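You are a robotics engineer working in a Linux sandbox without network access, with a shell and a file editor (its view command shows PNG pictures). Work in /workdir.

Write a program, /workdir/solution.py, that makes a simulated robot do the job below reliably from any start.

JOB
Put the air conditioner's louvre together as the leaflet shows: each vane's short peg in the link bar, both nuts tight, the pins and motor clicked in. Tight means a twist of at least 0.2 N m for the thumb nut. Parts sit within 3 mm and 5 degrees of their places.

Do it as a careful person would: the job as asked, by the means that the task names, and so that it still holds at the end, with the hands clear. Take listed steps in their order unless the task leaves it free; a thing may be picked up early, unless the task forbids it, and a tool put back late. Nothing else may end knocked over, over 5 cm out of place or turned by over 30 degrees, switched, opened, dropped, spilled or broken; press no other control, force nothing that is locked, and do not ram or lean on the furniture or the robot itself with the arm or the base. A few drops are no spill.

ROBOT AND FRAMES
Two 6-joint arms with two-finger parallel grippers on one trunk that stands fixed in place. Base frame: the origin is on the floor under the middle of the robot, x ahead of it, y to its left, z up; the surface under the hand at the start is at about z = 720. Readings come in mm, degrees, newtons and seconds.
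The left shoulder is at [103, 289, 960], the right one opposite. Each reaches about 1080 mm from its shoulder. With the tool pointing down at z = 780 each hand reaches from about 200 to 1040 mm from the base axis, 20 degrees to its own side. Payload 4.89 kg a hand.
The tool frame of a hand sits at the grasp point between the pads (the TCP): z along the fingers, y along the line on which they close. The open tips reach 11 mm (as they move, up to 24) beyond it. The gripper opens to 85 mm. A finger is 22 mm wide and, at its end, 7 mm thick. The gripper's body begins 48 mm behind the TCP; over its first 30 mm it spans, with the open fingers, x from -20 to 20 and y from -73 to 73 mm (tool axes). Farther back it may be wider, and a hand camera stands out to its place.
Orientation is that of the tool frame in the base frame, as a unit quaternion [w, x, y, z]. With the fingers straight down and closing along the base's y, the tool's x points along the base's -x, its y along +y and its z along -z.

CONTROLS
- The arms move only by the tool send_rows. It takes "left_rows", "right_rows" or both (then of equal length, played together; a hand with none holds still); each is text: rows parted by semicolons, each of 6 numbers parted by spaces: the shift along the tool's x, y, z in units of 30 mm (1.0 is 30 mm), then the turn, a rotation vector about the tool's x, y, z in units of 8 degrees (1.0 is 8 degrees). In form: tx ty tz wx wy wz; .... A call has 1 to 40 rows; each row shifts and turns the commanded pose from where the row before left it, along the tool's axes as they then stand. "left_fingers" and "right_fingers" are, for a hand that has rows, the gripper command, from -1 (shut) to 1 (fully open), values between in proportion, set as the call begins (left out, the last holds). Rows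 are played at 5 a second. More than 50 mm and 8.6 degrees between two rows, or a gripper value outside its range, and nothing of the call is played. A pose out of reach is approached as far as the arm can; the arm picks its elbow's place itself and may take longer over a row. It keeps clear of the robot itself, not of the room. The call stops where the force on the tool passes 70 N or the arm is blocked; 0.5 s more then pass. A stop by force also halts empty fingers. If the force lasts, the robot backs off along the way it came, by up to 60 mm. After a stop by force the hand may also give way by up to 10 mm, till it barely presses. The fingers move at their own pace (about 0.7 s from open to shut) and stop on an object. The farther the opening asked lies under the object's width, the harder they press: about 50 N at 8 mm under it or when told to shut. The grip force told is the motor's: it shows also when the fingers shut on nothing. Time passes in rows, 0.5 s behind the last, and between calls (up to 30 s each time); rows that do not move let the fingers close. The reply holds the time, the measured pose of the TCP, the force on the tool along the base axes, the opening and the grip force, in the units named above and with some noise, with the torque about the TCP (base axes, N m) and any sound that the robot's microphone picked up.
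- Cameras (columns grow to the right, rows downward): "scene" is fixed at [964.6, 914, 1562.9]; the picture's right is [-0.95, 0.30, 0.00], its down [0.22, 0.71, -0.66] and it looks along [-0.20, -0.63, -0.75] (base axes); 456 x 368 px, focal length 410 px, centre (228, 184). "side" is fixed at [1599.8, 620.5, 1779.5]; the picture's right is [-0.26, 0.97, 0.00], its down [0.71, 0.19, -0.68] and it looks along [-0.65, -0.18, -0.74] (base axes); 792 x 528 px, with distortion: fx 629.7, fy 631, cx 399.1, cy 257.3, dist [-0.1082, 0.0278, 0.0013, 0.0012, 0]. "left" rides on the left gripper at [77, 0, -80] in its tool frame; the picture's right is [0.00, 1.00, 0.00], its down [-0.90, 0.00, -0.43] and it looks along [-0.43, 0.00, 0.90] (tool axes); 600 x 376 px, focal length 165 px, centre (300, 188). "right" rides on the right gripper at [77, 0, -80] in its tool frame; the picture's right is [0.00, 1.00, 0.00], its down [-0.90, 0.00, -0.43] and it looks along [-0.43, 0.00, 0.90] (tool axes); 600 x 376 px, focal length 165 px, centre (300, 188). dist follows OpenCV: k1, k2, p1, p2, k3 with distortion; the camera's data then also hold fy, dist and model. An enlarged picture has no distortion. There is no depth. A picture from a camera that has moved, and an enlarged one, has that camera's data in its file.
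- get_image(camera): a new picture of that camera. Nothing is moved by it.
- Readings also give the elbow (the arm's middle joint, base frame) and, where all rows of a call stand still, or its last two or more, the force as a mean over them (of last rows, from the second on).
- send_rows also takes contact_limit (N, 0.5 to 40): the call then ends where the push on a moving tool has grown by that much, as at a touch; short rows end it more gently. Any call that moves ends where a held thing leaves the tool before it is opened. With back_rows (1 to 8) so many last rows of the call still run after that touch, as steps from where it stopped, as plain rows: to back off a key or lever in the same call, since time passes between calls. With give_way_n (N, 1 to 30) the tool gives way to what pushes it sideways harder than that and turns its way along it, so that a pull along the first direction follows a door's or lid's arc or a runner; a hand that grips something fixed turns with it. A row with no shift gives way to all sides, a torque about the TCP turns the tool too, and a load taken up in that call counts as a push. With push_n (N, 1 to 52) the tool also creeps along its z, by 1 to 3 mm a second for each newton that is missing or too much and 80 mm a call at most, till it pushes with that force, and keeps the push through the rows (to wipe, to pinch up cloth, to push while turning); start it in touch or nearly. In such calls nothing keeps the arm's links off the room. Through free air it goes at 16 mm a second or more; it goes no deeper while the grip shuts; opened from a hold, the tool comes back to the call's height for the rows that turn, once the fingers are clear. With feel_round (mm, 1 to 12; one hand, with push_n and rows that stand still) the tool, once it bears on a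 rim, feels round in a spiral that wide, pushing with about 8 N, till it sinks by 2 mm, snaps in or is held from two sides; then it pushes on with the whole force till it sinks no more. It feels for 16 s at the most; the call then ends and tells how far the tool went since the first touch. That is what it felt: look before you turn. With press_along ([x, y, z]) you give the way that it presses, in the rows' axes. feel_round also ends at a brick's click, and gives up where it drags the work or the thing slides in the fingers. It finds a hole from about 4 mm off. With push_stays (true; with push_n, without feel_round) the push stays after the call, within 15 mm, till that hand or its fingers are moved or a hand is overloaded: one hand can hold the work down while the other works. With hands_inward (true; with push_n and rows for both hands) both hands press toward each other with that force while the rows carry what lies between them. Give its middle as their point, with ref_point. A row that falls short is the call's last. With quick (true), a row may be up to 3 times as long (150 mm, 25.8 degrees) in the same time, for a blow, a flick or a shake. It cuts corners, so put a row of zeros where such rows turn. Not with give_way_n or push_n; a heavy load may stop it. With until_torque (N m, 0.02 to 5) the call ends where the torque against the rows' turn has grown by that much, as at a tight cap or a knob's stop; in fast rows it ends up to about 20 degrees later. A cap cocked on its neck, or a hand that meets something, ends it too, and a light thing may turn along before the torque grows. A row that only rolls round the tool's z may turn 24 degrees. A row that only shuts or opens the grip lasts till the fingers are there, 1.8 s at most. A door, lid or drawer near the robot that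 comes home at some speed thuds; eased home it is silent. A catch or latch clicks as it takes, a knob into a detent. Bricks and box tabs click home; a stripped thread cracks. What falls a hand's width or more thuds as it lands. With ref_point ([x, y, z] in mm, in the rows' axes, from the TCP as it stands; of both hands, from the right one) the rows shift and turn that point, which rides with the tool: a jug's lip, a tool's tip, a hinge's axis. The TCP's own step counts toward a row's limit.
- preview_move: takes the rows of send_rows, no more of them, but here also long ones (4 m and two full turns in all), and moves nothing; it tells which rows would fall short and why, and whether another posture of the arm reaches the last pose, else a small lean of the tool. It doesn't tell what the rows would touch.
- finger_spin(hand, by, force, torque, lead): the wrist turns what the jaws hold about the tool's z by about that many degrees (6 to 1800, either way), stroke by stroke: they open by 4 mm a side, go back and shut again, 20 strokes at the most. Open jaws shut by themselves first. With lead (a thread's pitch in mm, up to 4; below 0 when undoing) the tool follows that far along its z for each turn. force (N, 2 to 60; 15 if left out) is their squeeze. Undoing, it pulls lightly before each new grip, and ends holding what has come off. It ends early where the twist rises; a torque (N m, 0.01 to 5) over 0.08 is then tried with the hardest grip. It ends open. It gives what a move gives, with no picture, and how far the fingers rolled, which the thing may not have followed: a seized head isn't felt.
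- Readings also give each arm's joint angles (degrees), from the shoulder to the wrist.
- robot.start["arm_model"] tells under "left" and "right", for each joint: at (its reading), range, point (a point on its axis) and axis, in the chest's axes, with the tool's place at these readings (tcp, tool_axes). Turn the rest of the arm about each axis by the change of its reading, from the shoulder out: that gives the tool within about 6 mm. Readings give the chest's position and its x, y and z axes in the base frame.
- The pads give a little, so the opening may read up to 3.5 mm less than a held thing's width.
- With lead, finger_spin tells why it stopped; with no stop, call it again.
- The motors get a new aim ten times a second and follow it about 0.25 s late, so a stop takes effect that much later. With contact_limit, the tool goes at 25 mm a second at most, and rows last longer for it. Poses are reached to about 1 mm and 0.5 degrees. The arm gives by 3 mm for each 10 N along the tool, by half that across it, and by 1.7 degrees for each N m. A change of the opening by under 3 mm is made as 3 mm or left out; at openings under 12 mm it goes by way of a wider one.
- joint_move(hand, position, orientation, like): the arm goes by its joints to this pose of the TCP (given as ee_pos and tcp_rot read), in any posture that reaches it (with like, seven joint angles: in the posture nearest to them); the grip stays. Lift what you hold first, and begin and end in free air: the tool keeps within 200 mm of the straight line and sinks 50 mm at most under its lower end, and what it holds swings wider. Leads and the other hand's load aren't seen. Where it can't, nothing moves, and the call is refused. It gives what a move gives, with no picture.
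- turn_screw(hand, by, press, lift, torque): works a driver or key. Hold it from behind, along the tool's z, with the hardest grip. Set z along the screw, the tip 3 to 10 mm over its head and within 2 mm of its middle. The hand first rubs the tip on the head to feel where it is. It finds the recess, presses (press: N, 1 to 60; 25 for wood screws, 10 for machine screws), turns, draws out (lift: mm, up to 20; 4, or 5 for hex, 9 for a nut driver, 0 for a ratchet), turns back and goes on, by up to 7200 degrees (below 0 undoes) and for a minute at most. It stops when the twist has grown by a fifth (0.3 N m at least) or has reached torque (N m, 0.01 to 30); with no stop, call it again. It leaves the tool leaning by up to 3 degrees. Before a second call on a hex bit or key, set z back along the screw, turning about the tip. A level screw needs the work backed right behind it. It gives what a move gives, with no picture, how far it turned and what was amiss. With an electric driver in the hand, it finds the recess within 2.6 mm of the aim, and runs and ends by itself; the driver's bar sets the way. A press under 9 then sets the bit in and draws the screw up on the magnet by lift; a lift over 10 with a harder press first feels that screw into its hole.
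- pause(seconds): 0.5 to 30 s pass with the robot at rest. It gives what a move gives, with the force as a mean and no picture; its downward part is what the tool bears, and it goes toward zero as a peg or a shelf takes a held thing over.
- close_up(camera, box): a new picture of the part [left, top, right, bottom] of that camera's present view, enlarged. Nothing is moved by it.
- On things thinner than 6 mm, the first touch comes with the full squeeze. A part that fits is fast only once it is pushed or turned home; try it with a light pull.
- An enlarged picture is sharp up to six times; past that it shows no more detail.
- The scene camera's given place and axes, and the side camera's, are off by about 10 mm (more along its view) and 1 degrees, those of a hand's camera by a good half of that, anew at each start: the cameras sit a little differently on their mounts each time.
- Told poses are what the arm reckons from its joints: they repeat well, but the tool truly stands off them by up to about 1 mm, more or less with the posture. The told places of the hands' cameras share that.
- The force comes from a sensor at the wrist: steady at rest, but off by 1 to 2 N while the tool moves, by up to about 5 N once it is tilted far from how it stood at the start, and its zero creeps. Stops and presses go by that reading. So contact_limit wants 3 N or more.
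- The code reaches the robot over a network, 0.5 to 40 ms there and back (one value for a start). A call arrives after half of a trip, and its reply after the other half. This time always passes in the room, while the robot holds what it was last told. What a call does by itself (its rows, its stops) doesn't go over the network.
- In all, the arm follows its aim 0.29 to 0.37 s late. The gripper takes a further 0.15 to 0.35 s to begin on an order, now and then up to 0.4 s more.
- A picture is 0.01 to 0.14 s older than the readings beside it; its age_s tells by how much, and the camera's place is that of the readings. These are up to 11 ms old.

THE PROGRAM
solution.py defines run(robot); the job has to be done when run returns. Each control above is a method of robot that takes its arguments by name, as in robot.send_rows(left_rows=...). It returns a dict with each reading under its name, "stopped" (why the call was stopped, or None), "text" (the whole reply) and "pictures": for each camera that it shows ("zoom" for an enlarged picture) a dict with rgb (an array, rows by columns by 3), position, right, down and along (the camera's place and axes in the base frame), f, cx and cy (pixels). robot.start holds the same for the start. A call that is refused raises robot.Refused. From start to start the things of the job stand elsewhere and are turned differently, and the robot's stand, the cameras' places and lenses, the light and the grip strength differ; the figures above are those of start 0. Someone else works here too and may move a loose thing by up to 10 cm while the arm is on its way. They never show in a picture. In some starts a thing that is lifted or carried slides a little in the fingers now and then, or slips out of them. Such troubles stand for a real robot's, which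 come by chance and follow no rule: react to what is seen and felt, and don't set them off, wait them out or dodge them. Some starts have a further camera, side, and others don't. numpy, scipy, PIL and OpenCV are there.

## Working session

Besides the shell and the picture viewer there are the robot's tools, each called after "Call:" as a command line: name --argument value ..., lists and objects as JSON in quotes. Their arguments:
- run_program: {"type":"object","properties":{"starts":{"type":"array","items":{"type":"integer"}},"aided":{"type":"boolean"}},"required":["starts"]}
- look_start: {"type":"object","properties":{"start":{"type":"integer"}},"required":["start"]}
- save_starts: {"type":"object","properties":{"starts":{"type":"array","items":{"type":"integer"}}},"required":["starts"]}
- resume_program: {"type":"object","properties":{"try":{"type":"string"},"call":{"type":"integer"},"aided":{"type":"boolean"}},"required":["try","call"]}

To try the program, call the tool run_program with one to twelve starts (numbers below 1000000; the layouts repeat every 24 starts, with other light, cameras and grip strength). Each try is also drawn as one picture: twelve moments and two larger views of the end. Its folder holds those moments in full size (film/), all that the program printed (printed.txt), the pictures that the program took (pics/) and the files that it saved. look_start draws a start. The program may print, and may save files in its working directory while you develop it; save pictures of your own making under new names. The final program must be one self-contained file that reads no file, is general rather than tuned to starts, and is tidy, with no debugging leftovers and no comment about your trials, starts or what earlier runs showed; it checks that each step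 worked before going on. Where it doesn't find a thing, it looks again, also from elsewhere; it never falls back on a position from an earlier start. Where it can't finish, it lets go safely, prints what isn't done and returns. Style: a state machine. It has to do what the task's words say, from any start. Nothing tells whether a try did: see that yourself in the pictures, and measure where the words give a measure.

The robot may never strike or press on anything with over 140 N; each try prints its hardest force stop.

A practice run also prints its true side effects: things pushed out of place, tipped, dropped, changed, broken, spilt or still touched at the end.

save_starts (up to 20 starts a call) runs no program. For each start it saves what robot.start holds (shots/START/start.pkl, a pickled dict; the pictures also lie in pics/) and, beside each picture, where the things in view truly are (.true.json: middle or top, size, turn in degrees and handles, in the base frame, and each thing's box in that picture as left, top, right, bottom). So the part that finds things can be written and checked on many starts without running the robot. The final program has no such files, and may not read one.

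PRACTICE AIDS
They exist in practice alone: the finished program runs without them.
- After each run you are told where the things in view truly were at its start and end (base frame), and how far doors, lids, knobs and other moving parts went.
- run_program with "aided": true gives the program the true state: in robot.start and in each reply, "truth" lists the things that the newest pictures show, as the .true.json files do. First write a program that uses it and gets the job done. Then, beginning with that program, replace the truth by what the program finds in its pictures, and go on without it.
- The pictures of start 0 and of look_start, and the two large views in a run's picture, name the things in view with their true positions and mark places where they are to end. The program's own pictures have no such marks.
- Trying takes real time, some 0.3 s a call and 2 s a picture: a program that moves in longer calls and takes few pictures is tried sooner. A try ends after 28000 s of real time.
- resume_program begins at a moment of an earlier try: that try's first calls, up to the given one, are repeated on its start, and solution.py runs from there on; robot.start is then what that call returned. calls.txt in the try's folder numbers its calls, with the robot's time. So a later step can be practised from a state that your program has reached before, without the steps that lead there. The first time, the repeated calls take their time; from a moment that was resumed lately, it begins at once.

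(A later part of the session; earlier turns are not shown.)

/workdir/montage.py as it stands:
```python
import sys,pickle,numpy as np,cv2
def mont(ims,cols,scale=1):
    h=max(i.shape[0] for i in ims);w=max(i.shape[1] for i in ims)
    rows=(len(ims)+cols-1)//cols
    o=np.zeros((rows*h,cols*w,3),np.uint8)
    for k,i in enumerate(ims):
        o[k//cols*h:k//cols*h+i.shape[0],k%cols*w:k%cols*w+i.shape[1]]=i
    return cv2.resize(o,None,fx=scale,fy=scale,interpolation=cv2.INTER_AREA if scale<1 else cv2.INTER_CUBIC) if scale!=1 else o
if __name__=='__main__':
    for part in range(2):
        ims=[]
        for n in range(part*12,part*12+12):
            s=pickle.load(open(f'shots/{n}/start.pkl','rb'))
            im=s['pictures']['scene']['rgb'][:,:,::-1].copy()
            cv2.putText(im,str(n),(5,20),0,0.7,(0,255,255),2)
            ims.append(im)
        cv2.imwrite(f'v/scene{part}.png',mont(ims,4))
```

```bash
    return [part for part in cell.parts if gap_to_shapes(placed(part.kind.shape.balls, part.pose), bodies, 10) < 8]


def resting_place(cell, arm):
    """The tool's pose for laying its load down as flat as can be, on a free part of a tray."""
    kind, held, bodies = arm.load, arm.grasp.pose.inverse(), cell.bodies()
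    stances = []
    for pitch in range(-40, 41, 10):
        tool = pointing_down([0, 0, 0], 0) @ Pose(R=turn(EY, pitch))
        load = placed(kind.shape.balls, tool @ held)
        bottom = height_over_table(np.vstack([load, placed(hand_balls(round(arm.width)), tool)])) + TABLE
        stances.append((load[:, 2].mean() - bottom + abs(pitch) / 20, tool.shifted(-np.r_[load[:, :2].mean(0), bottom])))
    stance = min(stances, key=lambda entry: entry[0])[1]
    spots = [tray.pose(spot) for tray in cell.trays for spot in grid(range(-125, 126, 25), range(-90, 91, 30), [5])]
    options = []
    for spot, yaw in itertools.product(spots, range(0, 360, 30)):
        tool = Pose(spot, turn(EZ, yaw)) @ stance
        if arm.reaches(tool, BACK_OFF * EZ):
            cost = 1000 * crowding(kind, tool @ held, bodies) + remoteness(cell, spot) + 50 * cell.tries_near(tool)
            options.append((cost + 0.05 * np.linalg.norm(tool.p - arm.pose.p), tool))
    for _, tool in sorted(options, key=lambda option: option[0]):
        if gap_to_shapes(arm.balls(arm.solve(tool), round(arm.width) + 10) + [0, 0, 3, 0], bodies, 3) > 2:
            return tool
    raise Setback(f"there is no room to put the {kind.name} down")


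def riding_poses(cell, thing):
    """Arms and poses of their tools at which the fingertips just touch the top of the thing."""
    grip = GRIPS[thing.kind][0]
    if thing.kind in ROUND:
        spots = [thing.pose((grip.low + grip.high) / 2 * EZ)]
    else:
        spots = [thing.middle + along * thing.pose.R[:, 2 * (thing.kind is VANE)] for along in (0, -35, 35)]
    for lean, spot, arm in itertools.product((0, 15, 30, 42), spots, cell.arms):
        outward = bearing(spot - arm.base)
        for facing in (outward, outward + 180) if lean else bearing(thing.pose.z) + np.array([0, 180]):
            tool = Pose(R=turn(heading(outward - 90), lean)) @ pointing_down([0, 0, 0], facing)
            tips = placed(finger_ends(STRADDLE), tool)
            lowest = tips[tips[:, 2] < tips[:, 2].min() + 1, :3].mean(0)
            for height in np.arange(30, -10, -1.0):
                pose = tool.shifted(spot + height * EZ - lowest)
                if gap_to_shapes(placed(hand_balls(STRADDLE), pose), [thing.body], 1) < 0.3:
                    yield from [(arm, pose, lean)] if arm.reaches(pose, BACK_OFF * EZ) else []
                    break


def best_drag(cell, thing):
    """How the fingertips can best drag a thing that no hand gets hold of: the arm, the tool's pose and the shift."""
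    bodies, balls = cell.bodies(without=thing), placed(thing.kind.shape.balls, thing.pose) + [0, 0, 2, 0]
    needed = min(gap_to_shapes(balls, bodies, 1), 0) - 0.7
    step, moves = 2.5 if thing.kind in ROUND else 10.0, []
    for direction in map(heading, range(0, 360, 15)):
        for shift in np.outer(np.arange(1, 9) * step, direction):
            if gap_to_shapes(balls + [*shift, 0], bodies, 1) < needed:
                break
            off_trays = min(np.abs(tray.pose.local(thing.middle + shift)[:2] * [1 / TRAY_LENGTH, 1 / TRAY_WIDTH]).max()
                            for tray in cell.trays) - 0.5
            moves.append((200 * crowding(thing.kind, thing.pose.shifted(shift), bodies, 12) + 150 * max(off_trays, 0)
                          + 0.5 * remoteness(cell, thing.middle + shift) + 0.05 * np.linalg.norm(shift), shift))
    options = [(cost + 0.3 * lean + 40 * cell.tries_near(pose.shifted(shift)), arm, pose, shift)
               for arm, pose, lean in riding_poses(cell, thing) for cost, shift in moves if np.linalg.norm(shift) > 2.5 * step]
    for _, arm, pose, shift in sorted(options, key=lambda option: option[0]):
        if arm.reaches(pose.shifted(shift), BACK_OFF * EZ) and all(
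                gap_to_shapes(placed(hand_balls(STRADDLE), pose.shifted(share * shift)), bodies, 2) > 1
                for share in np.linspace(0, 1, 5)):
            return arm, pose, shift
    return None


def is_within_reach(cell, frame):
    """Whether all the parts that are left could be fitted if the frame had this pose."""
    return all(any(seats(arm, kind, grasp, (frame @ place).shifted(12 * unit((frame.p - arm.base) * [1, 1, 0])))
                   for arm in cell.arms for grasp in standard_grasps(kind)) for kind, place in LEAFLET[cell.steps_done:])


def frame_shift(cell):
    """The shortest shift that brings the frame within reach, past the other things if that can be."""
    frame, options = cell.frame.pose, []
    balls, bodies = placed(frame_after(0).shape.balls, frame) + [0, 0, 2, -1], cell.bodies(without=cell.frame)
    for swing in (0, -15, 15, -30, 30, -45, 45):
        direction, hits = heading(bearing(cell.nearest_arm(frame.p).base - frame.p) + swing), 0
        for distance in range(10, 150, 10):
            hits += gap_to_shapes(balls + [*(distance * direction), 0], bodies, 1) < 0
            if is_within_reach(cell, frame.shifted((distance - 10) * direction)):
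                options.append((distance + 50 * hits, distance * direction))
                break
    if not options:
        raise Setback("the frame is out of reach")
    return min(options, key=lambda option: option[0])[1]
E
cat > src/65_skills.py <<'E'


# ---------------------------------------------------------------- measuring at close range

FINE = (3, 2.2, 1.5, 1, 0.8, 0.6, 0.5, 0.4)     # how far edges are looked for, round by round
IN_HAND, ON_TABLE, IN_FRAME = (4, 0.5, 4, 5, 10, 5), (3, 3, 0.5, 0.03, 0.03, 1), (1.5, 1.5, 3, 2, 2, 4)


def corners_of(shape, pose, margin=6):
    """Points that a picture has to take in to show the whole body."""
    balls = placed(evenly(shape.balls, 60), pose)
    return (balls[:, None, :3] + (balls[:, 3:, None] + margin) * np.vstack([np.eye(3), -np.eye(3)])).reshape(-1, 3)


def track(shape, expected, view, slack, anchor, turns, shifts):
    """The pose and support of a body that is expected at a pose, but may have turned and shifted about the anchor."""
    starts = []
    for rotation in turns:
        start = anchor @ Pose(R=rotation) @ anchor.inverse() @ expected
        scores = view.agreement(shape, start, shifts @ anchor.R.T, 3)
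        starts.append((scores.max(), start.shifted(anchor.R @ shifts[scores.argmax()])))
    starts = [start for _, start in sorted(starts, key=lambda entry: -entry[0])[:3]]
    pose, quality = fit(shape, expected, [view], FINE, slack, anchor)
    others = [fit(shape, start, [view], FINE, slack, anchor) for start in starts]
    return max((pose, quality + 0.05), *others, key=lambda entry: entry[1])


def check_hold(arm):
    if not -3.5 < arm.width - arm.grasp.width < 2.5:
        raise Setback(f"the {arm.load.name} is not in the {arm.name} hand as it should be")


def measure_load(arm, view):
    """Finds from a picture of the hand's own camera how the load sits in the fingers."""
    check_hold(arm)
    pose, quality = track(arm.load.shape, view.tool @ arm.grasp.pose.inverse(), view, IN_HAND,
                          view.tool.shifted(18 * view.tool.z), [turn(EY, pitch) for pitch in np.arange(-40, 41, 2.5)],
                          grid(np.arange(-12, 12.1, 1), [0], np.arange(-6, 12.1, 1)))
    if quality < DOUBTFUL:
        raise Setback(f"the {arm.load.name} is not seen in the {arm.name} hand")
    arm.grasp = Grasp(arm.grasp.grip, pose.inverse() @ view.tool)


def look_at_load(arm):
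    measure_load(arm, arm.look_at(corners_of(arm.load.shape, arm.load_pose)))


def measure_frame(cell, view, place):
    """Renews the frame's pose from what the picture shows round that place in it."""
    frame = cell.frame
    pose, quality = track(frame.kind.shape, frame.pose, view, ON_TABLE, frame.pose @ place,
                          [turn(EZ, yaw) for yaw in np.arange(-8, 8.1, 1)], grid(range(-10, 11), range(-10, 11), [0]))
    if quality < DOUBTFUL:
        raise Setback("the frame is not where it was")
    frame.pose = Pose(pose.p, turn(EZ, bearing(pose.x)))


def measure_fitted(cell, arm, kind, place):
    """Looks at the part at that place; gives its pose from the place, and the support."""
    target = cell.frame.pose @ place
    view = arm.look_at(corners_of(kind.shape, target, 35), [(kind.shape, target)])
    measure_frame(cell, view, place)
    target, view.screens[1:] = cell.frame.pose @ place, cell.screens()
    pose, quality = track(kind.shape, target, view, IN_FRAME, target, [np.eye(3)], grid([0], [0], np.arange(0, 9, 0.5)))
    return target.inverse() @ pose, quality


# ---------------------------------------------------------------- picking up, passing on and moving aside

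SQUEEZE = {VANE: 6, LINK: 6}        # by how much the opening asked is too small, where not by the most
HARD_SQUEEZE = 10
STILL = [np.zeros(6)]


def close_on(cell, arm, kind, width, goal):
    """Goes the last of the way to a grasp, stopping at a touch, and shuts the fingers; backs off if that fails."""
    opening = arm.asked
    arm.arrive(goal.shifted(-24 * goal.z))
    left = arm.feel_toward(goal, 2.5)
    if left < 3.5:
        if left:
            arm.shift(-1.0 * goal.z)
        arm.grip(width - SQUEEZE.get(kind, HARD_SQUEEZE))
        if -3.5 < arm.width - width < 2.5:
            return
        arm.grip(opening)
    arm.shift(-BACK_OFF * goal.z, 12)
    raise Setback(f"the fingers did not get {'hold of' if left < 3.5 else 'down to'} the {kind.name}")


def let_go(arm, way):
    arm.grip(arm.width + 8)
    arm.load = None
    arm.shift(way, 10)


def pick_up(cell, pick):
    thing, arm, grasp = pick.thing, pick.arm, pick.grasp
    goal = thing.pose @ grasp.pose
    cell.tried.append(goal)
    cell.travel(arm, goal.shifted(-BACK_OFF * goal.z), pick.opening)
    view = arm.look_at(corners_of(*thing.body), cell.bodies(without=thing))
    pose, quality = fit(thing.kind.shape, thing.pose, [view], FINE[1:], (1, 1, 0.4, 2, 2, 2), Pose(goal.p))
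    if quality < 0.6 * thing.support:
        raise Setback(f"the {thing.kind.name} is no longer where it was seen")
    close_on(cell, arm, thing.kind, grasp.width, goal.shifted(pose(grasp.tips) - thing.pose(grasp.tips)))
    cell.parts.remove(thing)
    arm.load, arm.grasp = thing.kind, Grasp(grasp.grip, pose.inverse() @ arm.pose)
    if arm.shift(20 * EZ, 5, contact_limit=20) or arm.shift(45 * EZ, 15):
        cell.parts.append(thing)
        let_go(arm, -BACK_OFF * goal.z)
        raise Setback(f"the {thing.kind.name} did not come up")
    look_at_load(arm)


def hand_over(cell, giver, target):
    """Passes the load to the other hand."""
    taker, kind = cell.other(giver), giver.load
    for _ in range(3):
        taking, pose = next_pass(cell, giver, target)
        cell.travel(giver, pose @ giver.grasp.pose)
        look_at_load(giver)
        goal = giver.load_pose @ taking.pose
        if hands_gap(giver.grasp, taking) > 1 and taker.reaches(goal, -BACK_OFF * goal.z):
            break
    else:
        raise Setback(f"the {kind.name} does not keep its place in the {giver.name} hand")
    cell.travel(taker, goal.shifted(-BACK_OFF * goal.z), taking.width + 2 * MARGINS[0])
    view = taker.look_at(corners_of(kind.shape, giver.load_pose), [(giver.hand, giver.pose)])
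    pose, quality = fit(kind.shape, giver.load_pose, [view], FINE, (1, 1, 1, 1.5, 1.5, 1.5), giver.pose)
    if quality < DOUBTFUL:
        raise Setback(f"the {kind.name} is not seen where the {giver.name} hand holds it")
    close_on(cell, taker, kind, taking.width, pose @ taking.pose)
    taker.load, taker.grasp = kind, Grasp(taking.grip, pose.inverse() @ taker.pose)
    let_go(giver, -BACK_OFF * giver.pose.z)
    cell.park(giver)
    look_at_load(taker)


def lay_down(cell, arm):
    goal = resting_place(cell, arm)
    cell.travel(arm, goal.shifted(BACK_OFF * EZ))
    arm.feel_toward(goal.shifted(-1.5 * EZ), 4)
    cell.parts.append(Thing(arm.load, arm.load_pose))
    let_go(arm, BACK_OFF * EZ)


def drag(cell, arm, pose, shift):
    """Sets the fingertips on a thing and drags it along."""
    cell.tried.append(pose.shifted(shift))
    cell.travel(arm, pose.shifted(BACK_OFF * EZ), STRADDLE)
    arm.arrive(pose.shifted(12 * EZ))
    if arm.feel_toward(pose.shifted(-8 * EZ), 1.0):
        arm.shift(shift, 2.5, contact_limit=10)
    arm.shift(4 * EZ, 1)
    arm.shift(BACK_OFF * EZ, 15)


def slide_frame(cell, shift):
    """Takes the frame by a post and slides it over the table."""
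    grasps = [pointing_down([x, 0, POST_HEIGHT + 4], facing) for x in STUDS for facing in (0, 180)]
    options = [(np.linalg.norm(cell.frame.pose(grasp.p) - arm.base), arm, grasp) for grasp in grasps for arm in cell.arms
               if all(arm.reaches((cell.frame.pose @ grasp).shifted(by), 70 * EZ) for by in (0, shift))]
    if not options:
        raise Setback("no hand reaches a post of the frame")
    _, arm, grasp = min(options, key=lambda option: option[0])

    def look():
        around = cell.frame.pose(grasp.p + grid((-60, 60), (-60, 60), (-120, 20)))
        measure_frame(cell, arm.look_at(around), Pose(grasp.p))

    cell.travel(arm, (cell.frame.pose @ grasp).shifted(70 * EZ), POST_WIDTH + 2 * MARGINS[0])
    look()
    close_on(cell, arm, cell.frame.kind, POST_WIDTH, cell.frame.pose @ grasp)
    start = arm.pose.p
    arm.shift(shift, 4, contact_limit=25)
    cell.frame.pose = cell.frame.pose.shifted((arm.pose.p - start) * [1, 1, 0])
    cell.frame_shift += (arm.pose.p - start) * [1, 1, 0]
    let_go(arm, 70 * EZ)
    look()


def back_out(cell, arm):
    """Takes a hand that is close to something a little away: along its fingers or upward, as there is more room."""
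    arm.aim = arm.pose
    if cell.clearance(arm, arm.joints) > ROOM:
        return
    options = []
    for way in (-BACK_OFF * arm.pose.z, BACK_OFF * EZ):
        stops = [arm.solve(arm.pose.shifted(share * way)) for share in (0.15, 0.4, 1)]
        if all(joints is not None for joints in stops):
            options.append((sum(cell.clearance(arm, joints) for joints in stops), way))
    if options:
        arm.shift(max(options, key=lambda option: option[0])[1], 5, contact_limit=20)


# ---------------------------------------------------------------- fitting

ENTRY = {LINK: CHANNEL_DEPTH, VANE: 16, RAIL: 24, NUT: 12, PIN: SHANK, MOTOR: SHANK}      # height at the first touch
ENTERED = {LINK: 2.5, VANE: 2.5, RAIL: 2.5, NUT: 8.5, PIN: 5.5, MOTOR: 5.5}     # height at which the hand may let go
TIGHT = 0.35        # N m


def lookout(cell, arm, seat):
    """Where the load hangs, from its seat, while the camera sees it and the seat: over it, or else beside it."""
    height = ENTRY[arm.load] + 7
    for aside in {VANE: (0, -65, 70), RAIL: (-65, 70)}.get(arm.load, ()):
        offset = aside * cell.frame.pose.y + (height + 12 * bool(aside)) * EZ
        tool = (seat @ arm.grasp.pose).shifted(offset)
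        eye, marks = cell.frame.pose.local(tool(CAMERA_MOUNT.p)), cell.frame.pose.local(seat.p + np.array([8 * EZ, offset]))
        if (arm.reaches(tool, (CLEAR_OF_FRAME[arm.load] - offset[2]) * EZ)
                and not cell.frame.kind.shape.hides(eye, marks, 2).any()):
            return offset
    return height * EZ


def line_up(cell, arm, place):
    """Brings the load to just over its place; gives the pose in which it is to end."""
    kind = arm.load
    seat = min(seats(arm, kind, arm.grasp, cell.frame.pose @ place),
               key=lambda pose: abs(arm.solve(pose @ arm.grasp.pose)[5]))
    low, place = lookout(cell, arm, seat), cell.frame.pose.inverse() @ seat
    cell.travel(arm, (seat @ arm.grasp.pose).shifted([*low[:2], CLEAR_OF_FRAME[kind]]))
    for offset in (low, (ENTRY[kind] + 2) * EZ):
        view = arm.look_at(np.vstack([corners_of(kind.shape, arm.load_pose), corners_of(kind.shape, seat, 35)]),
                           cell.screens())
        measure_load(arm, view)
        view.screens.append((kind.shape, arm.load_pose))
        measure_frame(cell, view, place)
        seat = cell.frame.pose @ place
        arm.arrive((seat @ arm.grasp.pose).shifted(offset))
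    return seat


def insert(cell, arm, place):
    """Lowers the load into its place and lets go of it; takes it up again if it does not go in."""
    kind, seat = arm.load, line_up(cell, arm, place)

    def height():
        return seat.local(arm.load_pose.p)[2]

    arm.feel_toward((seat @ arm.grasp.pose).shifted(-3 * EZ), 2, 6 if kind is NUT else 12)
    if height() > 9:
        arm.press(10, 2 * STILL, feel_round=3)
    if kind is VANE and ENTERED[kind] < height() < 9:
        arm.press(4, [np.r_[0, 0, 0, 0, 0, np.radians(angle)] for angle in np.repeat([1.5, -1.5, 1.5], [7, 14, 7])])
    look_at_load(arm)
    if height() > ENTERED[kind]:
        arm.shift((CLEAR_OF_FRAME[kind] - height()) * EZ, 10)
        raise Setback(f"the {kind.name} did not go in")
    let_go(arm, 45 * EZ)


def over_place(cell, place, height):
    """An arm, and the pose of its tool straight over a place in the frame with the fingers closing across the frame."""
    poses = [cell.frame.pose @ pointing_down(place.p + height * EZ, facing) for facing in (0, 180)]
    options = [(arm.pose.gap_to(pose), arm, pose) for arm in cell.arms for pose in poses if arm.reaches(pose, 30 * EZ)]
    if not options:
        raise Setback("no hand reaches over the frame")
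    return min(options, key=lambda option: sum(option[0]))[1:]


def tighten(cell, place, offset):
    """Screws down the nut that sits at that offset from its place."""
    width = GRIPS[NUT][0].width
    arm, pose = over_place(cell, place, offset.p[2] + 9 + fingertip(width))
    pose = pose.shifted(cell.frame.pose.R @ (offset.p * [1, 1, 0]))
    cell.travel(arm, pose.shifted(30 * EZ), width + 10)
    if arm.feel_toward(pose, 3) > 3:
        raise Setback("the fingers did not get down to the thumb nut")
    for _ in range(4):
        reply = arm.call("finger_spin", hand=arm.name, by=1080, lead=1.0, torque=TIGHT, force=20)
        arm.aim = arm.pose
        if reply["stopped"]:
            break
    let_go(arm, 45 * EZ)
    if "torque asked" not in str(reply["stopped"]):
        raise Setback("the thumb nut did not come tight")


def press_home(cell, kind, place, offset):
    """Presses with the shut fingertips on the head of the pin or motor that sits at that offset from its place."""
    arm, pose = over_place(cell, place, offset.p[2] + GRIPS[kind][0].high + fingertip(0))
    cell.travel(arm, pose.shifted(15 * EZ), 0)
    arm.feel_toward(pose.shifted(-3 * EZ), 2)
    arm.press(50, 10 * STILL)
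    arm.shift(10 * EZ, 5)
    arm.shift(20 * EZ, width=40)
E
cat > src/70_job.py <<'E'


# ---------------------------------------------------------------- the job

PATIENCE = 14       # setbacks and detours that one step of the leaflet may take


class Job:
    """The assembly as a state machine: each state is a method that gives the next state, or None at the end."""

    def __init__(self, robot):
        self.robot, self.cell = robot, Cell(robot)
        self.wanted, self.pick = [], None       # the parts of which one is to be picked up next, and how
        self.to_fit = True                      # whether it is to be fitted, or only moved
        self.inserted = self.secured = False    # how far the part of this step has come
        self.offset = None                      # its pose from its place
        self.troubles = self.fumbles = 0        # in this step, and with the part now in hand

    step = property(lambda self: LEAFLET[self.cell.steps_done])
    holder = property(lambda self: next((arm for arm in self.cell.arms if arm.load), None))

    def run(self):
        state = self.calibrate
        while state:
            try:
                state = state()
            except (Setback, self.robot.Refused) as trouble:
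                print(f"Setback: {trouble}")
                self.troubles += 1
                state = self.recover if self.troubles < PATIENCE else self.give_up

    def calibrate(self):
        for arm in self.cell.arms:
            if not arm.is_calibrated:
                arm.grip(OPEN)
                arm.calibrate()
        return self.survey

    def survey(self):
        self.cell.survey()
        return self.plan

    def plan(self):
        """Decides what the next step of the leaflet calls for."""
        cell = self.cell
        if cell.steps_done == len(LEAFLET):
            return self.finish
        if self.inserted:
            return self.check
        if not is_within_reach(cell, cell.frame.pose):
            return self.fetch_frame
        kind, place = self.step
        self.wanted = in_the_way(cell, kind, cell.frame.pose @ place)[:1] or cell.all_of(kind)
        if not self.wanted:
            raise Setback(f"no {kind.name} is in sight")
        return self.choose

    def fetch_frame(self):
        self.troubles += 1
        slide_frame(self.cell, frame_shift(self.cell))
        return self.plan

    def choose(self):
        """Looks closely at the wanted parts till there is one that can be picked up."""
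        cell, kind, seen = self.cell, self.wanted[0].kind, []
        target = cell.frame.pose @ self.step[1] if kind is self.step[0] else None
        for thing in sorted(self.wanted, key=lambda thing: 200 * is_covered(cell, thing) - 300 * thing.support
                            + np.linalg.norm(thing.middle - cell.nearest_arm(thing.middle).base)):
            if all(np.linalg.norm(thing.middle - part.middle) > 15 for part in seen):
                parts = [part for part in cell.inspect(thing.middle) if part.kind is kind
                         and any(np.linalg.norm(part.middle - other.middle) < 40 for other in self.wanted)]
                self.pick, self.to_fit = parts and best_pick(cell, parts, target), bool(target)
                if self.pick:
                    return self.take
                seen += parts
        self.wanted = sorted((part for part in seen if part in cell.parts), key=lambda part: -part.support)
        if not self.wanted:
            raise Setback(f"the {kind.name} is not where it was seen")
        return self.make_room

    def make_room(self):
        """Moves a part that cannot be picked up for fitting as it lies."""
        self.troubles += 1
        self.pick, self.to_fit = best_pick(self.cell, self.wanted, None), False
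        if self.pick:
            return self.take
        for part in self.wanted:
            plan = best_drag(self.cell, part)
            if plan:
                drag(self.cell, *plan)
                part.pose = part.pose.shifted(plan[2])
                return self.plan
        raise Setback(f"no hand gets at the {self.wanted[0].kind.name}")

    def take(self):
        self.fumbles = 0
        pick_up(self.cell, self.pick)
        return self.carry

    def carry(self):
        """Passes the part from hand to hand till it is held for fitting."""
        arm = self.holder
        if not self.to_fit or self.fumbles > 3:
            lay_down(self.cell, arm)
            return self.plan
        target = self.cell.frame.pose @ self.step[1]
        if seats(arm, arm.load, arm.grasp, target):
            return self.fit
        self.fumbles += 0.5
        hand_over(self.cell, arm, target)
        return self.carry

    def fit(self):
        insert(self.cell, self.holder, self.step[1])
        self.inserted, self.secured = True, self.step[0] not in ROUND
        return self.check

    def check(self):
        """Measures where the part sits in the frame."""
        cell, (kind, place) = self.cell, self.step
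        arm = min(cell.arms, key=lambda arm: np.linalg.norm(arm.pose.p - cell.frame.pose(place.p)))
        self.offset, quality = measure_fitted(cell, arm, kind, place)
        if quality < DOUBTFUL:
            self.inserted = False
            raise Setback(f"the {kind.name} is not seen in its place")
        height, aside = self.offset.p[2], np.linalg.norm(self.offset.p[:2])
        if kind in ROUND and (not self.secured or height > 1.5):
            return self.secure
        if kind not in ROUND and (height > 2.2 or aside > 2 or Pose().gap_to(self.offset)[1] > 5):
            self.inserted = False
            cell.parts.append(Thing(kind, cell.frame.pose @ place @ self.offset))
            raise Setback(f"the {kind.name} does not sit right")
        cell.tick_off()
        cell.tried, self.inserted, self.troubles = [], False, 0
        print(f"Done: {kind.name} ({cell.steps_done} of {len(LEAFLET)})")
        return self.plan

    def secure(self):
        kind, place = self.step
        self.troubles += 3 * self.secured
        if kind is NUT:
            tighten(self.cell, place, self.offset)
        else:
            press_home(self.cell, kind, place, self.offset)
        self.secured = True
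        return self.check

    def recover(self):
        """Gets both hands clear, and goes on with what is still in them."""
        cell = self.cell
        for arm in sorted(cell.arms, key=lambda arm: bool(arm.load)):
            if not arm.is_holding:
                arm.load = None
            back_out(cell, arm)
        if self.holder:
            self.fumbles += 1
            return self.carry
        known = cell.frame and (cell.steps_done == len(LEAFLET) or self.inserted
                                or len(cell.all_of(self.step[0])) == cell.missing(self.step[0]))
        return self.plan if known and self.troubles % 3 else self.survey

    def finish(self):
        if np.linalg.norm(self.cell.frame_shift) > 25:
            slide_frame(self.cell, -self.cell.frame_shift)
        for arm in self.cell.arms:
            self.cell.park(arm)
        print("The louvre is together.")

    def give_up(self):
        cell = self.cell
        for arm in cell.arms:
            for action in (back_out, lay_down, Cell.park):
                try:
                    if arm.load or action is not lay_down:
                        action(cell, arm)
                except (Setback, self.robot.Refused) as trouble:
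                    print(f"Setback: {trouble}")
        print("Not done:", ", ".join(kind.name for kind, _ in LEAFLET[cell.steps_done:]) or "clearing away")


def run(robot):
    Job(robot).run()
E
python3 - <<'E'
p='/workdir/src/55_cell.py'; s=open(p).read()
s=s.replace("        self.steps_done = 0\n","        self.steps_done = 0\n        self.frame_shift = np.zeros(3)      # how far the robot has slid the frame\n")
open(p,'w').write(s)
p='/workdir/src/25_models.py'; s=open(p).read()
s=s.replace("CHANNEL, CHANNEL_DEPTH = 18.0, 8.0","CHANNEL, CHANNEL_DEPTH, POST_WIDTH = 18.0, 8.0, 34.8")
s=s.replace("frame.block([x - 8.8, -17.4, 0], [x + 8.8, 17.4, POST_HEIGHT - 0.5], 8, bottom=False)","frame.block([x - 8.8, -POST_WIDTH / 2, 0], [x + 8.8, POST_WIDTH / 2, POST_HEIGHT - 0.5], 8, bottom=False)")
open(p,'w').write(s)
p='/workdir/src/40_arm.py'; s=open(p).read()
s=s.replace("        self.mount = CAMERA_MOUNT\n","        self.mount, self.is_calibrated = CAMERA_MOUNT, False\n")
s=s.replace('''from pictures of the open fingers; gives the support."""''','''from pictures of the open fingers."""''')
s=s.replace('''        self.mount = tool.inverse()
        return quality
''','''        self.mount, self.is_calibrated = tool.inverse(), quality > SURE
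''')
open(p,'w').write(s)
E
cat > dev/lib2.py <<'E'

import pickle,time,os,sys
np.set_printoptions(precision=2,suppress=True,linewidth=170,legacy='1.25')
NFIT=[0]; T0=time.time(); NCALL=[0]; RESUME=None
LOG=open('log.txt','a',buffering=1)
def log(*a): print('[%d]'%NCALL[0],*a,file=LOG)
_print=print
def print(*a,**k):
    if 'file' in k: return _print(*a,**k)
    log('>>>',*a)
    if not str(a[0]).startswith('Done'): _print('[%d]'%NCALL[0],' '.join(map(str,a))[:150])
KINDS={k.name:k for k in (PARTS_TRAY,VANE_TRAY)+PARTS}; SHAPES={id(k.shape):k.name for k in KINDS.values()}
_call=Arm.call
def _logged(self,control,**k):
    r=_call(self,control,**k); NCALL[0]+=1
    if control!='close_up':
        rows=k.get(self.name+'_rows',''); opts={a.split('_')[-1] if a.endswith('fingers') else a:round(b,2) if isinstance(b,float) else b for a,b in k.items() if not a.endswith('_rows')}
        log(self.name[0],control[:6],rows.count(';')+1,opts or '',self.pose.p,'w%.1f'%self.width,'F',self.read('ft_force'),'STOP '+str(r['stopped'])[11:95] if r.get('stopped') else '',
            ' | '.join(l for l in r['text'].split('\n') if not l.startswith(('left','right','chest','clock','stopped'))))
    return r
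Arm.call=_logged
def overlay(views,bodies,text,name):
    ims=[]
    for v in views:
        im=(255*(v.rgb[:,:,::-1]/255.)**.7).astype(np.uint8)
        for shape,pose in bodies:
            for r in v.match(shape,pose,0.5):
                ok=r[8]>0.1 and abs(r[6])<0.35+0.8*r[7]
                cv2.circle(im,tuple(int(x) for x in np.round(v.project(r[:3])*8)),7,(0,255,0) if ok else (0,0,255),-1,cv2.LINE_AA,3)
        cv2.putText(im,text,(5,15),0,0.5,(0,255,255),1); ims.append(im)
    os.makedirs('fits',exist_ok=True)
    for i,im in enumerate(ims): cv2.imwrite('fits/%s%s.jpg'%(name,'abcdefgh'[i] if len(ims)>1 else ''),im)
def report(who,shape,start,views,anchor,pose,q):
    a=anchor or start; tw=Pose().twist_to(a.inverse()@pose@start.inverse()@a); name='%04d'%NCALL[0]+'_'+who[:9]
    log('   fit',who,SHAPES.get(id(shape),'frame'),'q%.2f'%q,'d',tw[:3],np.degrees(tw[3:])); overlay(views,[(shape,pose)],'%s %.2f'%(name,q),name)
_fit,_track=fit,track
def fit(shape,start,views,reaches,slack,anchor=None):
    pose,q=_fit(shape,start,views,reaches,slack,anchor); who=sys._getframe(1).f_code.co_name
    if who in('pick_up','hand_over'): report(who,shape,start,views,anchor,pose,q)
    if who=='calibrate': log('calibrated %.2f'%q)
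    return pose,q
def track(shape,start,view,slack,anchor,turns,shifts):
    pose,q=_track(shape,start,view,slack,anchor,turns,shifts); report(sys._getframe(1).f_code.co_name.replace('measure_',''),shape,start,[view],anchor,pose,q); return pose,q
def desc(k,g): return 'grip%d slant %d tips %s'%(GRIPS[k].index(g.grip),angle_between(g.pose.z,-EZ),np.round(g.tips,1))
def brief(T): return '; '.join('%s %d,%d,%d/%d q%d'%(t.kind.name.split()[-1],*t.middle,angle_between(t.pose.z,EZ),100*t.support) for t in T)
VIEWS=[]; _view_of,_survey,_inspect,_best_pick=Cell.view_of,Cell.survey,Cell.inspect,best_pick
def view_of(s,*a,**k): VIEWS.append(_view_of(s,*a,**k)); del VIEWS[:-8]; return VIEWS[-1]
def keep(name,V): pickle.dump([dict(rgb=v.rgb,f=v.f,cx=v.centre[0]+.5,cy=v.centre[1]+.5,cam=(v.camera.p,v.camera.R),tool=(v.tool.p,v.tool.R),w=50) for v in V],open(name,'wb'))
def survey(s):
    try: _survey(s)
    finally: keep('survey_%d.pkl'%NCALL[0],VIEWS)
    log('survey frame',s.frame.pose.p,'%.1f'%bearing(s.frame.pose.x),brief([s.frame,*s.trays,*s.parts]))
def inspect(s,t):
    P=_inspect(s,t); log('inspected',t,brief(P)); n='%04d_inspect'%NCALL[0]; overlay(VIEWS[-2:],[p.body for p in s.parts],n,n); return P
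def best_pick(c,T,target):
    t=time.process_time(); p=_best_pick(c,T,target)
    log('pick',*((p.arm.name,desc(p.thing.kind,p.grasp),'lean %d'%angle_between((p.thing.pose@p.grasp.pose).z,-EZ),'open',p.opening,'cost %.0f'%p.cost,p.thing.middle) if p else ['none']),'cpu %.1f'%(time.process_time()-t)); return p
Cell.view_of,Cell.survey,Cell.inspect=view_of,survey,inspect
def store(j,name):
    c=j.cell; T=lambda L:[(t.kind.name,t.pose.p,t.pose.R,t.support) for t in L if t]; os.makedirs('states',exist_ok=True)
    pickle.dump(dict(call=NCALL[0],state=name,frame=T([c.frame]),trays=T(c.trays),parts=T(c.parts),steps=c.steps_done,surveys=c.surveys,shift=c.frame_shift,tried=[(p.p,p.R) for p in c.tried],
        job=dict(to_fit=j.to_fit,inserted=j.inserted,secured=j.secured,troubles=j.troubles,fumbles=j.fumbles),
        arms=[((a.mount.p,a.mount.R),a.load and (a.load.name,GRIPS[a.load].index(a.grasp.grip),a.grasp.pose.p,a.grasp.pose.R),a.asked) for a in c.arms]),open('states/%d.pkl'%NCALL[0],'wb'))
def restore(j,path):
    c=j.cell; d=pickle.load(open(path,'rb')); K={**KINDS,'frame':frame_after(d['steps'])}; T=lambda L:[Thing(K[a],Pose(p,R),s) for a,p,R,s in L]
    NCALL[0]=d['call']; c.frame=(T(d['frame'])+[None])[0]; c.trays=T(d['trays']); c.parts=T(d['parts']); c.steps_done=d['steps']; c.surveys=d['surveys']; c.frame_shift=d['shift']; c.tried=[Pose(*p) for p in d['tried']]
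    if c.trays: c.surroundings[1:]=[(BACKGROUND,c.far_side())]
    j.__dict__.update(d['job'])
    for a,(m,l,w) in zip(c.arms,d['arms']):
        a.mount=Pose(*m); a.asked=w; a.is_calibrated=True
        if l: a.load=KINDS[l[0]]; a.grasp=Grasp(GRIPS[a.load][l[1]],Pose(l[2],l[3]))
    return d['state']
class Halt(Exception): pass
STOP=lambda j,name: False
PREP=lambda j: None
def _wrap(name):
    f=getattr(Job,name)
    def g(s):
        if name=='calibrate' and RESUME and not NCALL[0]:
            st=restore(s,'/workdir/runs/'+RESUME); return PREP(s) or getattr(s,st)
        a=s.holder; log('==',name,'step',s.cell.steps_done,'t%.0f'%s.cell.arms[0].readings['clock'],*([a.name,desc(a.load,a.grasp)] if a else []))
        if name in('plan','carry','check','survey','recover'): store(s,name)
        if STOP(s,name): raise Halt()
        return f(s)
    setattr(Job,name,g)
for _n in [n for n,f in vars(Job).items() if callable(f) and n not in('run','__init__')]: _wrap(_n)
def run(robot):
    try: Job(robot).run()
    except Halt: pass
    except Exception as e:
        import traceback; tb=traceback.extract_tb(e.__traceback__); m=('CRASH',repr(e),' < '.join(f'{f.name}:{f.lineno}' for f in tb[::-1][:7])); _print(*m); log(*m)
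    finally: log('wall %.0f cpu %.0f'%(time.time()-T0,time.process_time()))
E
cat > dev/conv.py <<'E'
import pickle,sys,os,numpy as np
d=pickle.load(open('runs/017_start36/state_203.pkl','rb')); T=d['things']
fr=[t for t in T if t[0]=='frame']
n=dict(call=203,state='plan',frame=fr,trays=[t for t in T if 'tray' in t[0]],parts=[t for t in T if t[0] in('pin','motor','thumb nut')],steps=11,surveys=1,shift=np.zeros(3),tried=[],job={},arms=[(m,None,45) for m,l in d['arms']])
os.makedirs('runs/017_start36/states',exist_ok=True); pickle.dump(n,open('runs/017_start36/states/203.pkl','wb')); print(fr,[t[0] for t in n['parts']])
E
python3 dev/conv.py
cat > dev/x.py <<'E'
RESUME='017_start36/states/203.pkl'
LEAFLET[:]=[LEAFLET[0],LEAFLET[1],LEAFLET[2],*[LEAFLET[2]]*5,LEAFLET[8],LEAFLET[10],LEAFLET[10],LEAFLET[11],LEAFLET[12],LEAFLET[17],LEAFLET[9],*LEAFLET[13:17]]
STOP=lambda j,name: j.cell.steps_done>=15 or j.troubles>5
E
./build.sh dev/lib2.py dev/x.py; cat > f.py <<'E'
import sys,glob,os
from montage import *
run=sorted(glob.glob('runs/*'))[-1] if sys.argv[1]=='-' else glob.glob('runs/'+sys.argv[1]+'*')[0]
rs=[(int(p.split('-')[0]),int(p.split('-')[-1])) for p in sys.argv[2].split(',')]
fs=[f for f in sorted(glob.glob(run+'/fits/*.jpg')) if any(a<=int(os.path.basename(f)[:4])<=b for a,b in rs)]
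cv2.imwrite('v/a.png',mont([cv2.imread(f) for f in fs],int(sys.argv[3]) if len(sys.argv)>3 else 3,float(sys.argv[4]) if len(sys.argv)>4 else .8))
E
cat > l.sh <<'E'
#!/bin/bash
# l.sh run [from to]: the log without plain moves
d=$(ls -d /workdir/runs/$1* | head -1); [ "$1" = - ] && d=$(ls -d /workdir/runs/* | tail -1)
awk -v a=${2:-0} -v b=${3:-99999} '{n=substr($1,2)+0} n>=a&&n<=b' $d/log.txt | grep -v "^\[[0-9]*\] [lr] send_r [0-9]*  \[[^a-z]*w[^a-z]*$" | grep -v "^\[[0-9]*\] [lr] send_r [0-9]* {'fingers': [-0-9.]*} \[[^a-z]*w[^a-z]*$" | sed "s/  */ /g; s/\[ /[/g; s/(left hand): //; s/(right hand): //; s/the force on the tool changed by as much as.*asked/touch/; s/'contact_limit'/cl/" | cut -c1-${W:-260}
E
chmod +x l.sh; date
```

```text
[('frame', array([773.25904689, 240.36263666, 743.24083075]), array([[-0.82119888, -0.5706421 ,  0.        ],
       [ 0.5706421 , -0.82119888,  0.        ],
       [ 0.        ,  0.        ,  1.        ]]), np.float64(0.8813148401999477))] ['thumb nut', 'pin', 'pin', 'pin', 'pin', 'pin', 'pin', 'motor']
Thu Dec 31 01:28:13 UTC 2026
```

Call:
resume_program --try "017_start36" --call 203

```text
start 36: the program ran to its end; ended at 649 s after 55 calls; force stops 2, the hardest at 82 N; side effects: none; picture: runs/018_start36/film.png
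truly, at the start (base frame, mm): louvre frame middle [771.0, 234.0, 805.0], turned 142.0 degrees; link bar middle [536.0, -8.0, 748.0], turned -47.0 degrees; louvre vane middle [1090.0, 421.0, 733.0], turned 45.0 degrees; louvre vane middle [948.0, 423.0, 740.0], turned 129.0 degrees; louvre vane middle [854.0, 444.0, 730.0], turned 115.0 degrees; louvre vane middle [1000.0, 360.0, 743.0], turned 139.0 degrees; louvre vane middle [856.0, 513.0, 733.0], turned 135.0 degrees; louvre vane middle [979.0, 530.0, 732.0], turned 48.0 degrees; louvre vane middle [1074.0, 379.0, 742.0], turned 103.0 degrees; top rail middle [584.0, 37.0, 741.0], turned -47.0 degrees; thumb nut middle [486.0, -146.0, 734.0], turned 38.0 degrees; thumb nut middle [397.0, -46.0, 734.0], turned -5.0 degrees; pivot pin middle [367.0, 39.0, 731.0], turned -59.0 degrees; pivot pin middle [516.0, -35.0, 731.0], turned -170.0 degrees; pivot pin middle [397.0, 100.0, 727.0], turned 154.0 degrees; pivot pin middle [436.0, 147.0, 727.0], turned 129.0 degrees
truly, at the end (base frame, mm): louvre frame middle [782.0, 294.0, 756.0], turned 124.0 degrees; link bar middle [741.0, 268.0, 774.0], turned 122.0 degrees; louvre vane middle [1091.0, 423.0, 733.0], turned 45.0 degrees; louvre vane middle [950.0, 424.0, 740.0], turned 130.0 degrees; louvre vane middle [814.0, 235.0, 757.0], turned 127.0 degrees; louvre vane middle [1005.0, 360.0, 742.0], turned 131.0 degrees; louvre vane middle [833.0, 206.0, 759.0], turned 125.0 degrees; louvre vane middle [980.0, 531.0, 732.0], turned 48.0 degrees; louvre vane middle [1075.0, 381.0, 742.0], turned 103.0 degrees; top rail middle [838.0, 332.0, 749.0], turned -56.0 degrees; thumb nut middle [773.0, 453.0, 748.0], turned -58.0 degrees; thumb nut middle [397.0,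 -46.0, 734.0], turned -5.0 degrees; pivot pin middle [902.0, 252.0, 748.0], turned 133.0 degrees; pivot pin middle [516.0, -35.0, 731.0], turned -170.0 degrees; pivot pin middle [397.0, 100.0, 727.0], turned 154.0 degrees; pivot pin middle [436.0, 147.0, 727.0], turned 129.0 degrees
[237] Setback: the pin did not go in
[238] Setback: the pin cannot be passed on as it is held
[238] Setback: the pin cannot be passed on as it is held
[239] Setback: the left arm did not arrive: stopped in row 6 (left hand): the force on the tool passed its limit at 82 N (the readings are from after the st
[240] Setback: the left arm did not arrive: stopped in row 3 (left hand): the force on the tool passed its limit at 76 N (the readings are from after the st
[258] Setback: the frame and its two trays are not all in sight
```

```bash
cd /workdir; ./l.sh 018 0 241; python3 f.py 018 205-237 5 .55
```

```text
[203] == plan step 11 t544
[203] == choose step 11 t544
[207] inspected [400.37 107.55 734.92] pin 368,40,731/89 q96; pin 395,98,727/88 q87; pin 433,145,726/89 q87; motor 425,-7,740/2 q59
[207] pick right grip1 slant 89 tips [2.9 -0.6 -12.8] lean 12 open 19 cost 33 [368.21 40.96 731.19] cpu 5.9
[207] == take step 11 t550
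[210] fit pick_up pin q0.87 d [-0.08 -0.77 -0.14] [-0.99 -0.72 0.59]
[212] r send_r 10 {cl: 4.0} [376.9 39.3 752.9] w18.7 F [0.4 -0.2 1. ] 
[214] r send_r 4 {cl: 20} [376.7 39.2 772.4] w5.5 F [0. 0.5 -0.1] 
[216] fit load pin q0.95 d [-1.28 0.05 1.38] [-0.39 1.7 0.66]
[216] == carry step 11 t575 right grip1 slant 88 tips [0.9 -0.1 -11.8]
[218] fit load pin q0.97 d [-0.07 0.01 -0.01] [-0.07 0.99 -0.22]
[220] fit hand_over pin q0.96 d [-0.26 -0.46 0.33] [0.41 -0.41 -0.44]
[222] l send_r 10 {cl: 4.0} [518.3 0.9 815.1] w27.6 F [-1.8 -0.7 0.8] 
[227] fit load pin q0.96 d [-2.04 -0.21 1.54] [-0.39 2.44 -0.46]
[227] == carry step 11 t596 left grip0 slant 2 tips [-0.7 0. 3.6]
[227] == fit step 11 t596 left grip0 slant 2 tips [-0.7 0. 3.6]
[229] fit load pin q0.97 d [-0.27 -0.11 0.38] [-0.58 -0.17 0.22]
[229] fit frame frame q0.88 d [-2.32 0.26 -0.07] [-0. 0. 0.17]
[233] fit load pin q0.99 d [0.28 -0.04 -0.37] [-0.1 -0.23 0.09]
[233] fit frame frame q0.95 d [0.08 0. -0.08] [-0. 0. -0.12]
[235] l send_r 13 {cl: 12} [854.7 184.8 909.3] w13.9 F [2. -1.4 10.4] 
[236] fit load pin q0.87 d [20.53 0.72 -17.92] [2.14 -25.03 0.46]
[237] >>> Setback: the pin did not go in
[237] == recover step 11 t612 left grip0 slant 22 tips [8.3 0.1 -20.4]
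[238] l send_r 11 {cl: 20} [854.3 185. 975.8] w13.7 F [0.1 -0.4 -6.2] 
[238] == carry step 11 t615 left grip0 slant 22 tips [8.3 0.1 -20.4]
[238] >>> Setback: the pin cannot be passed on as it is held
[238] == recover step 11 t615 left grip0 slant 22 tips [8.3 0.1 -20.4]
[238] == carry step 11 t615 left grip0 slant 22 tips [8.3 0.1 -20.4]
[238] >>> Setback: the pin cannot be passed on as it is held
[238] == recover step 11 t615 left grip0 slant 22 tips [8.3 0.1 -20.4]
[238] == carry step 11 t615 left grip0 slant 22 tips [8.3 0.1 -20.4]
[239] l send_r 9 [890.7 278.8 907.8] w13.9 F [-2.7 -1.7 -0.6] STOP row 6 the force on the tool passed its limit at 82 N (the readings are stops so far: 1, the hardest at 82 N
[239] >>> Setback: the left arm did not arrive: stopped in row 6 the force on the tool passed its limit at 82 N (the readings are from after the stop); the commanded pose is now the measured one
[239] == recover step 11 t619 left grip0 slant 22 tips [8.3 0.1 -20.4]
[239] == carry step 11 t619 left grip0 slant 22 tips [8.3 0.1 -20.4]
[240] l send_r 5 [895.9 313.9 905.7] w3.1 F [-0.9 -0.5 2.1] STOP row 3 the force on the tool passed its limit at 76 N (the readings are stops so far: 2, the hardest at 82 N
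[240] >>> Setback: the left arm did not arrive: stopped in row 3 the force on the tool passed its limit at 76 N (the readings are from after the stop); the commanded pose is now the measured one
[240] == recover step 11 t622 left grip0 slant 22 tips [8.3 0.1 -20.4]
[240] == survey step 11 t622
[241] l send_r 14 [418.9 459.3 991.9] w3.1 F [-0.2 -0.2 -0.1] stops so far: 2, the hardest at 82 N
```

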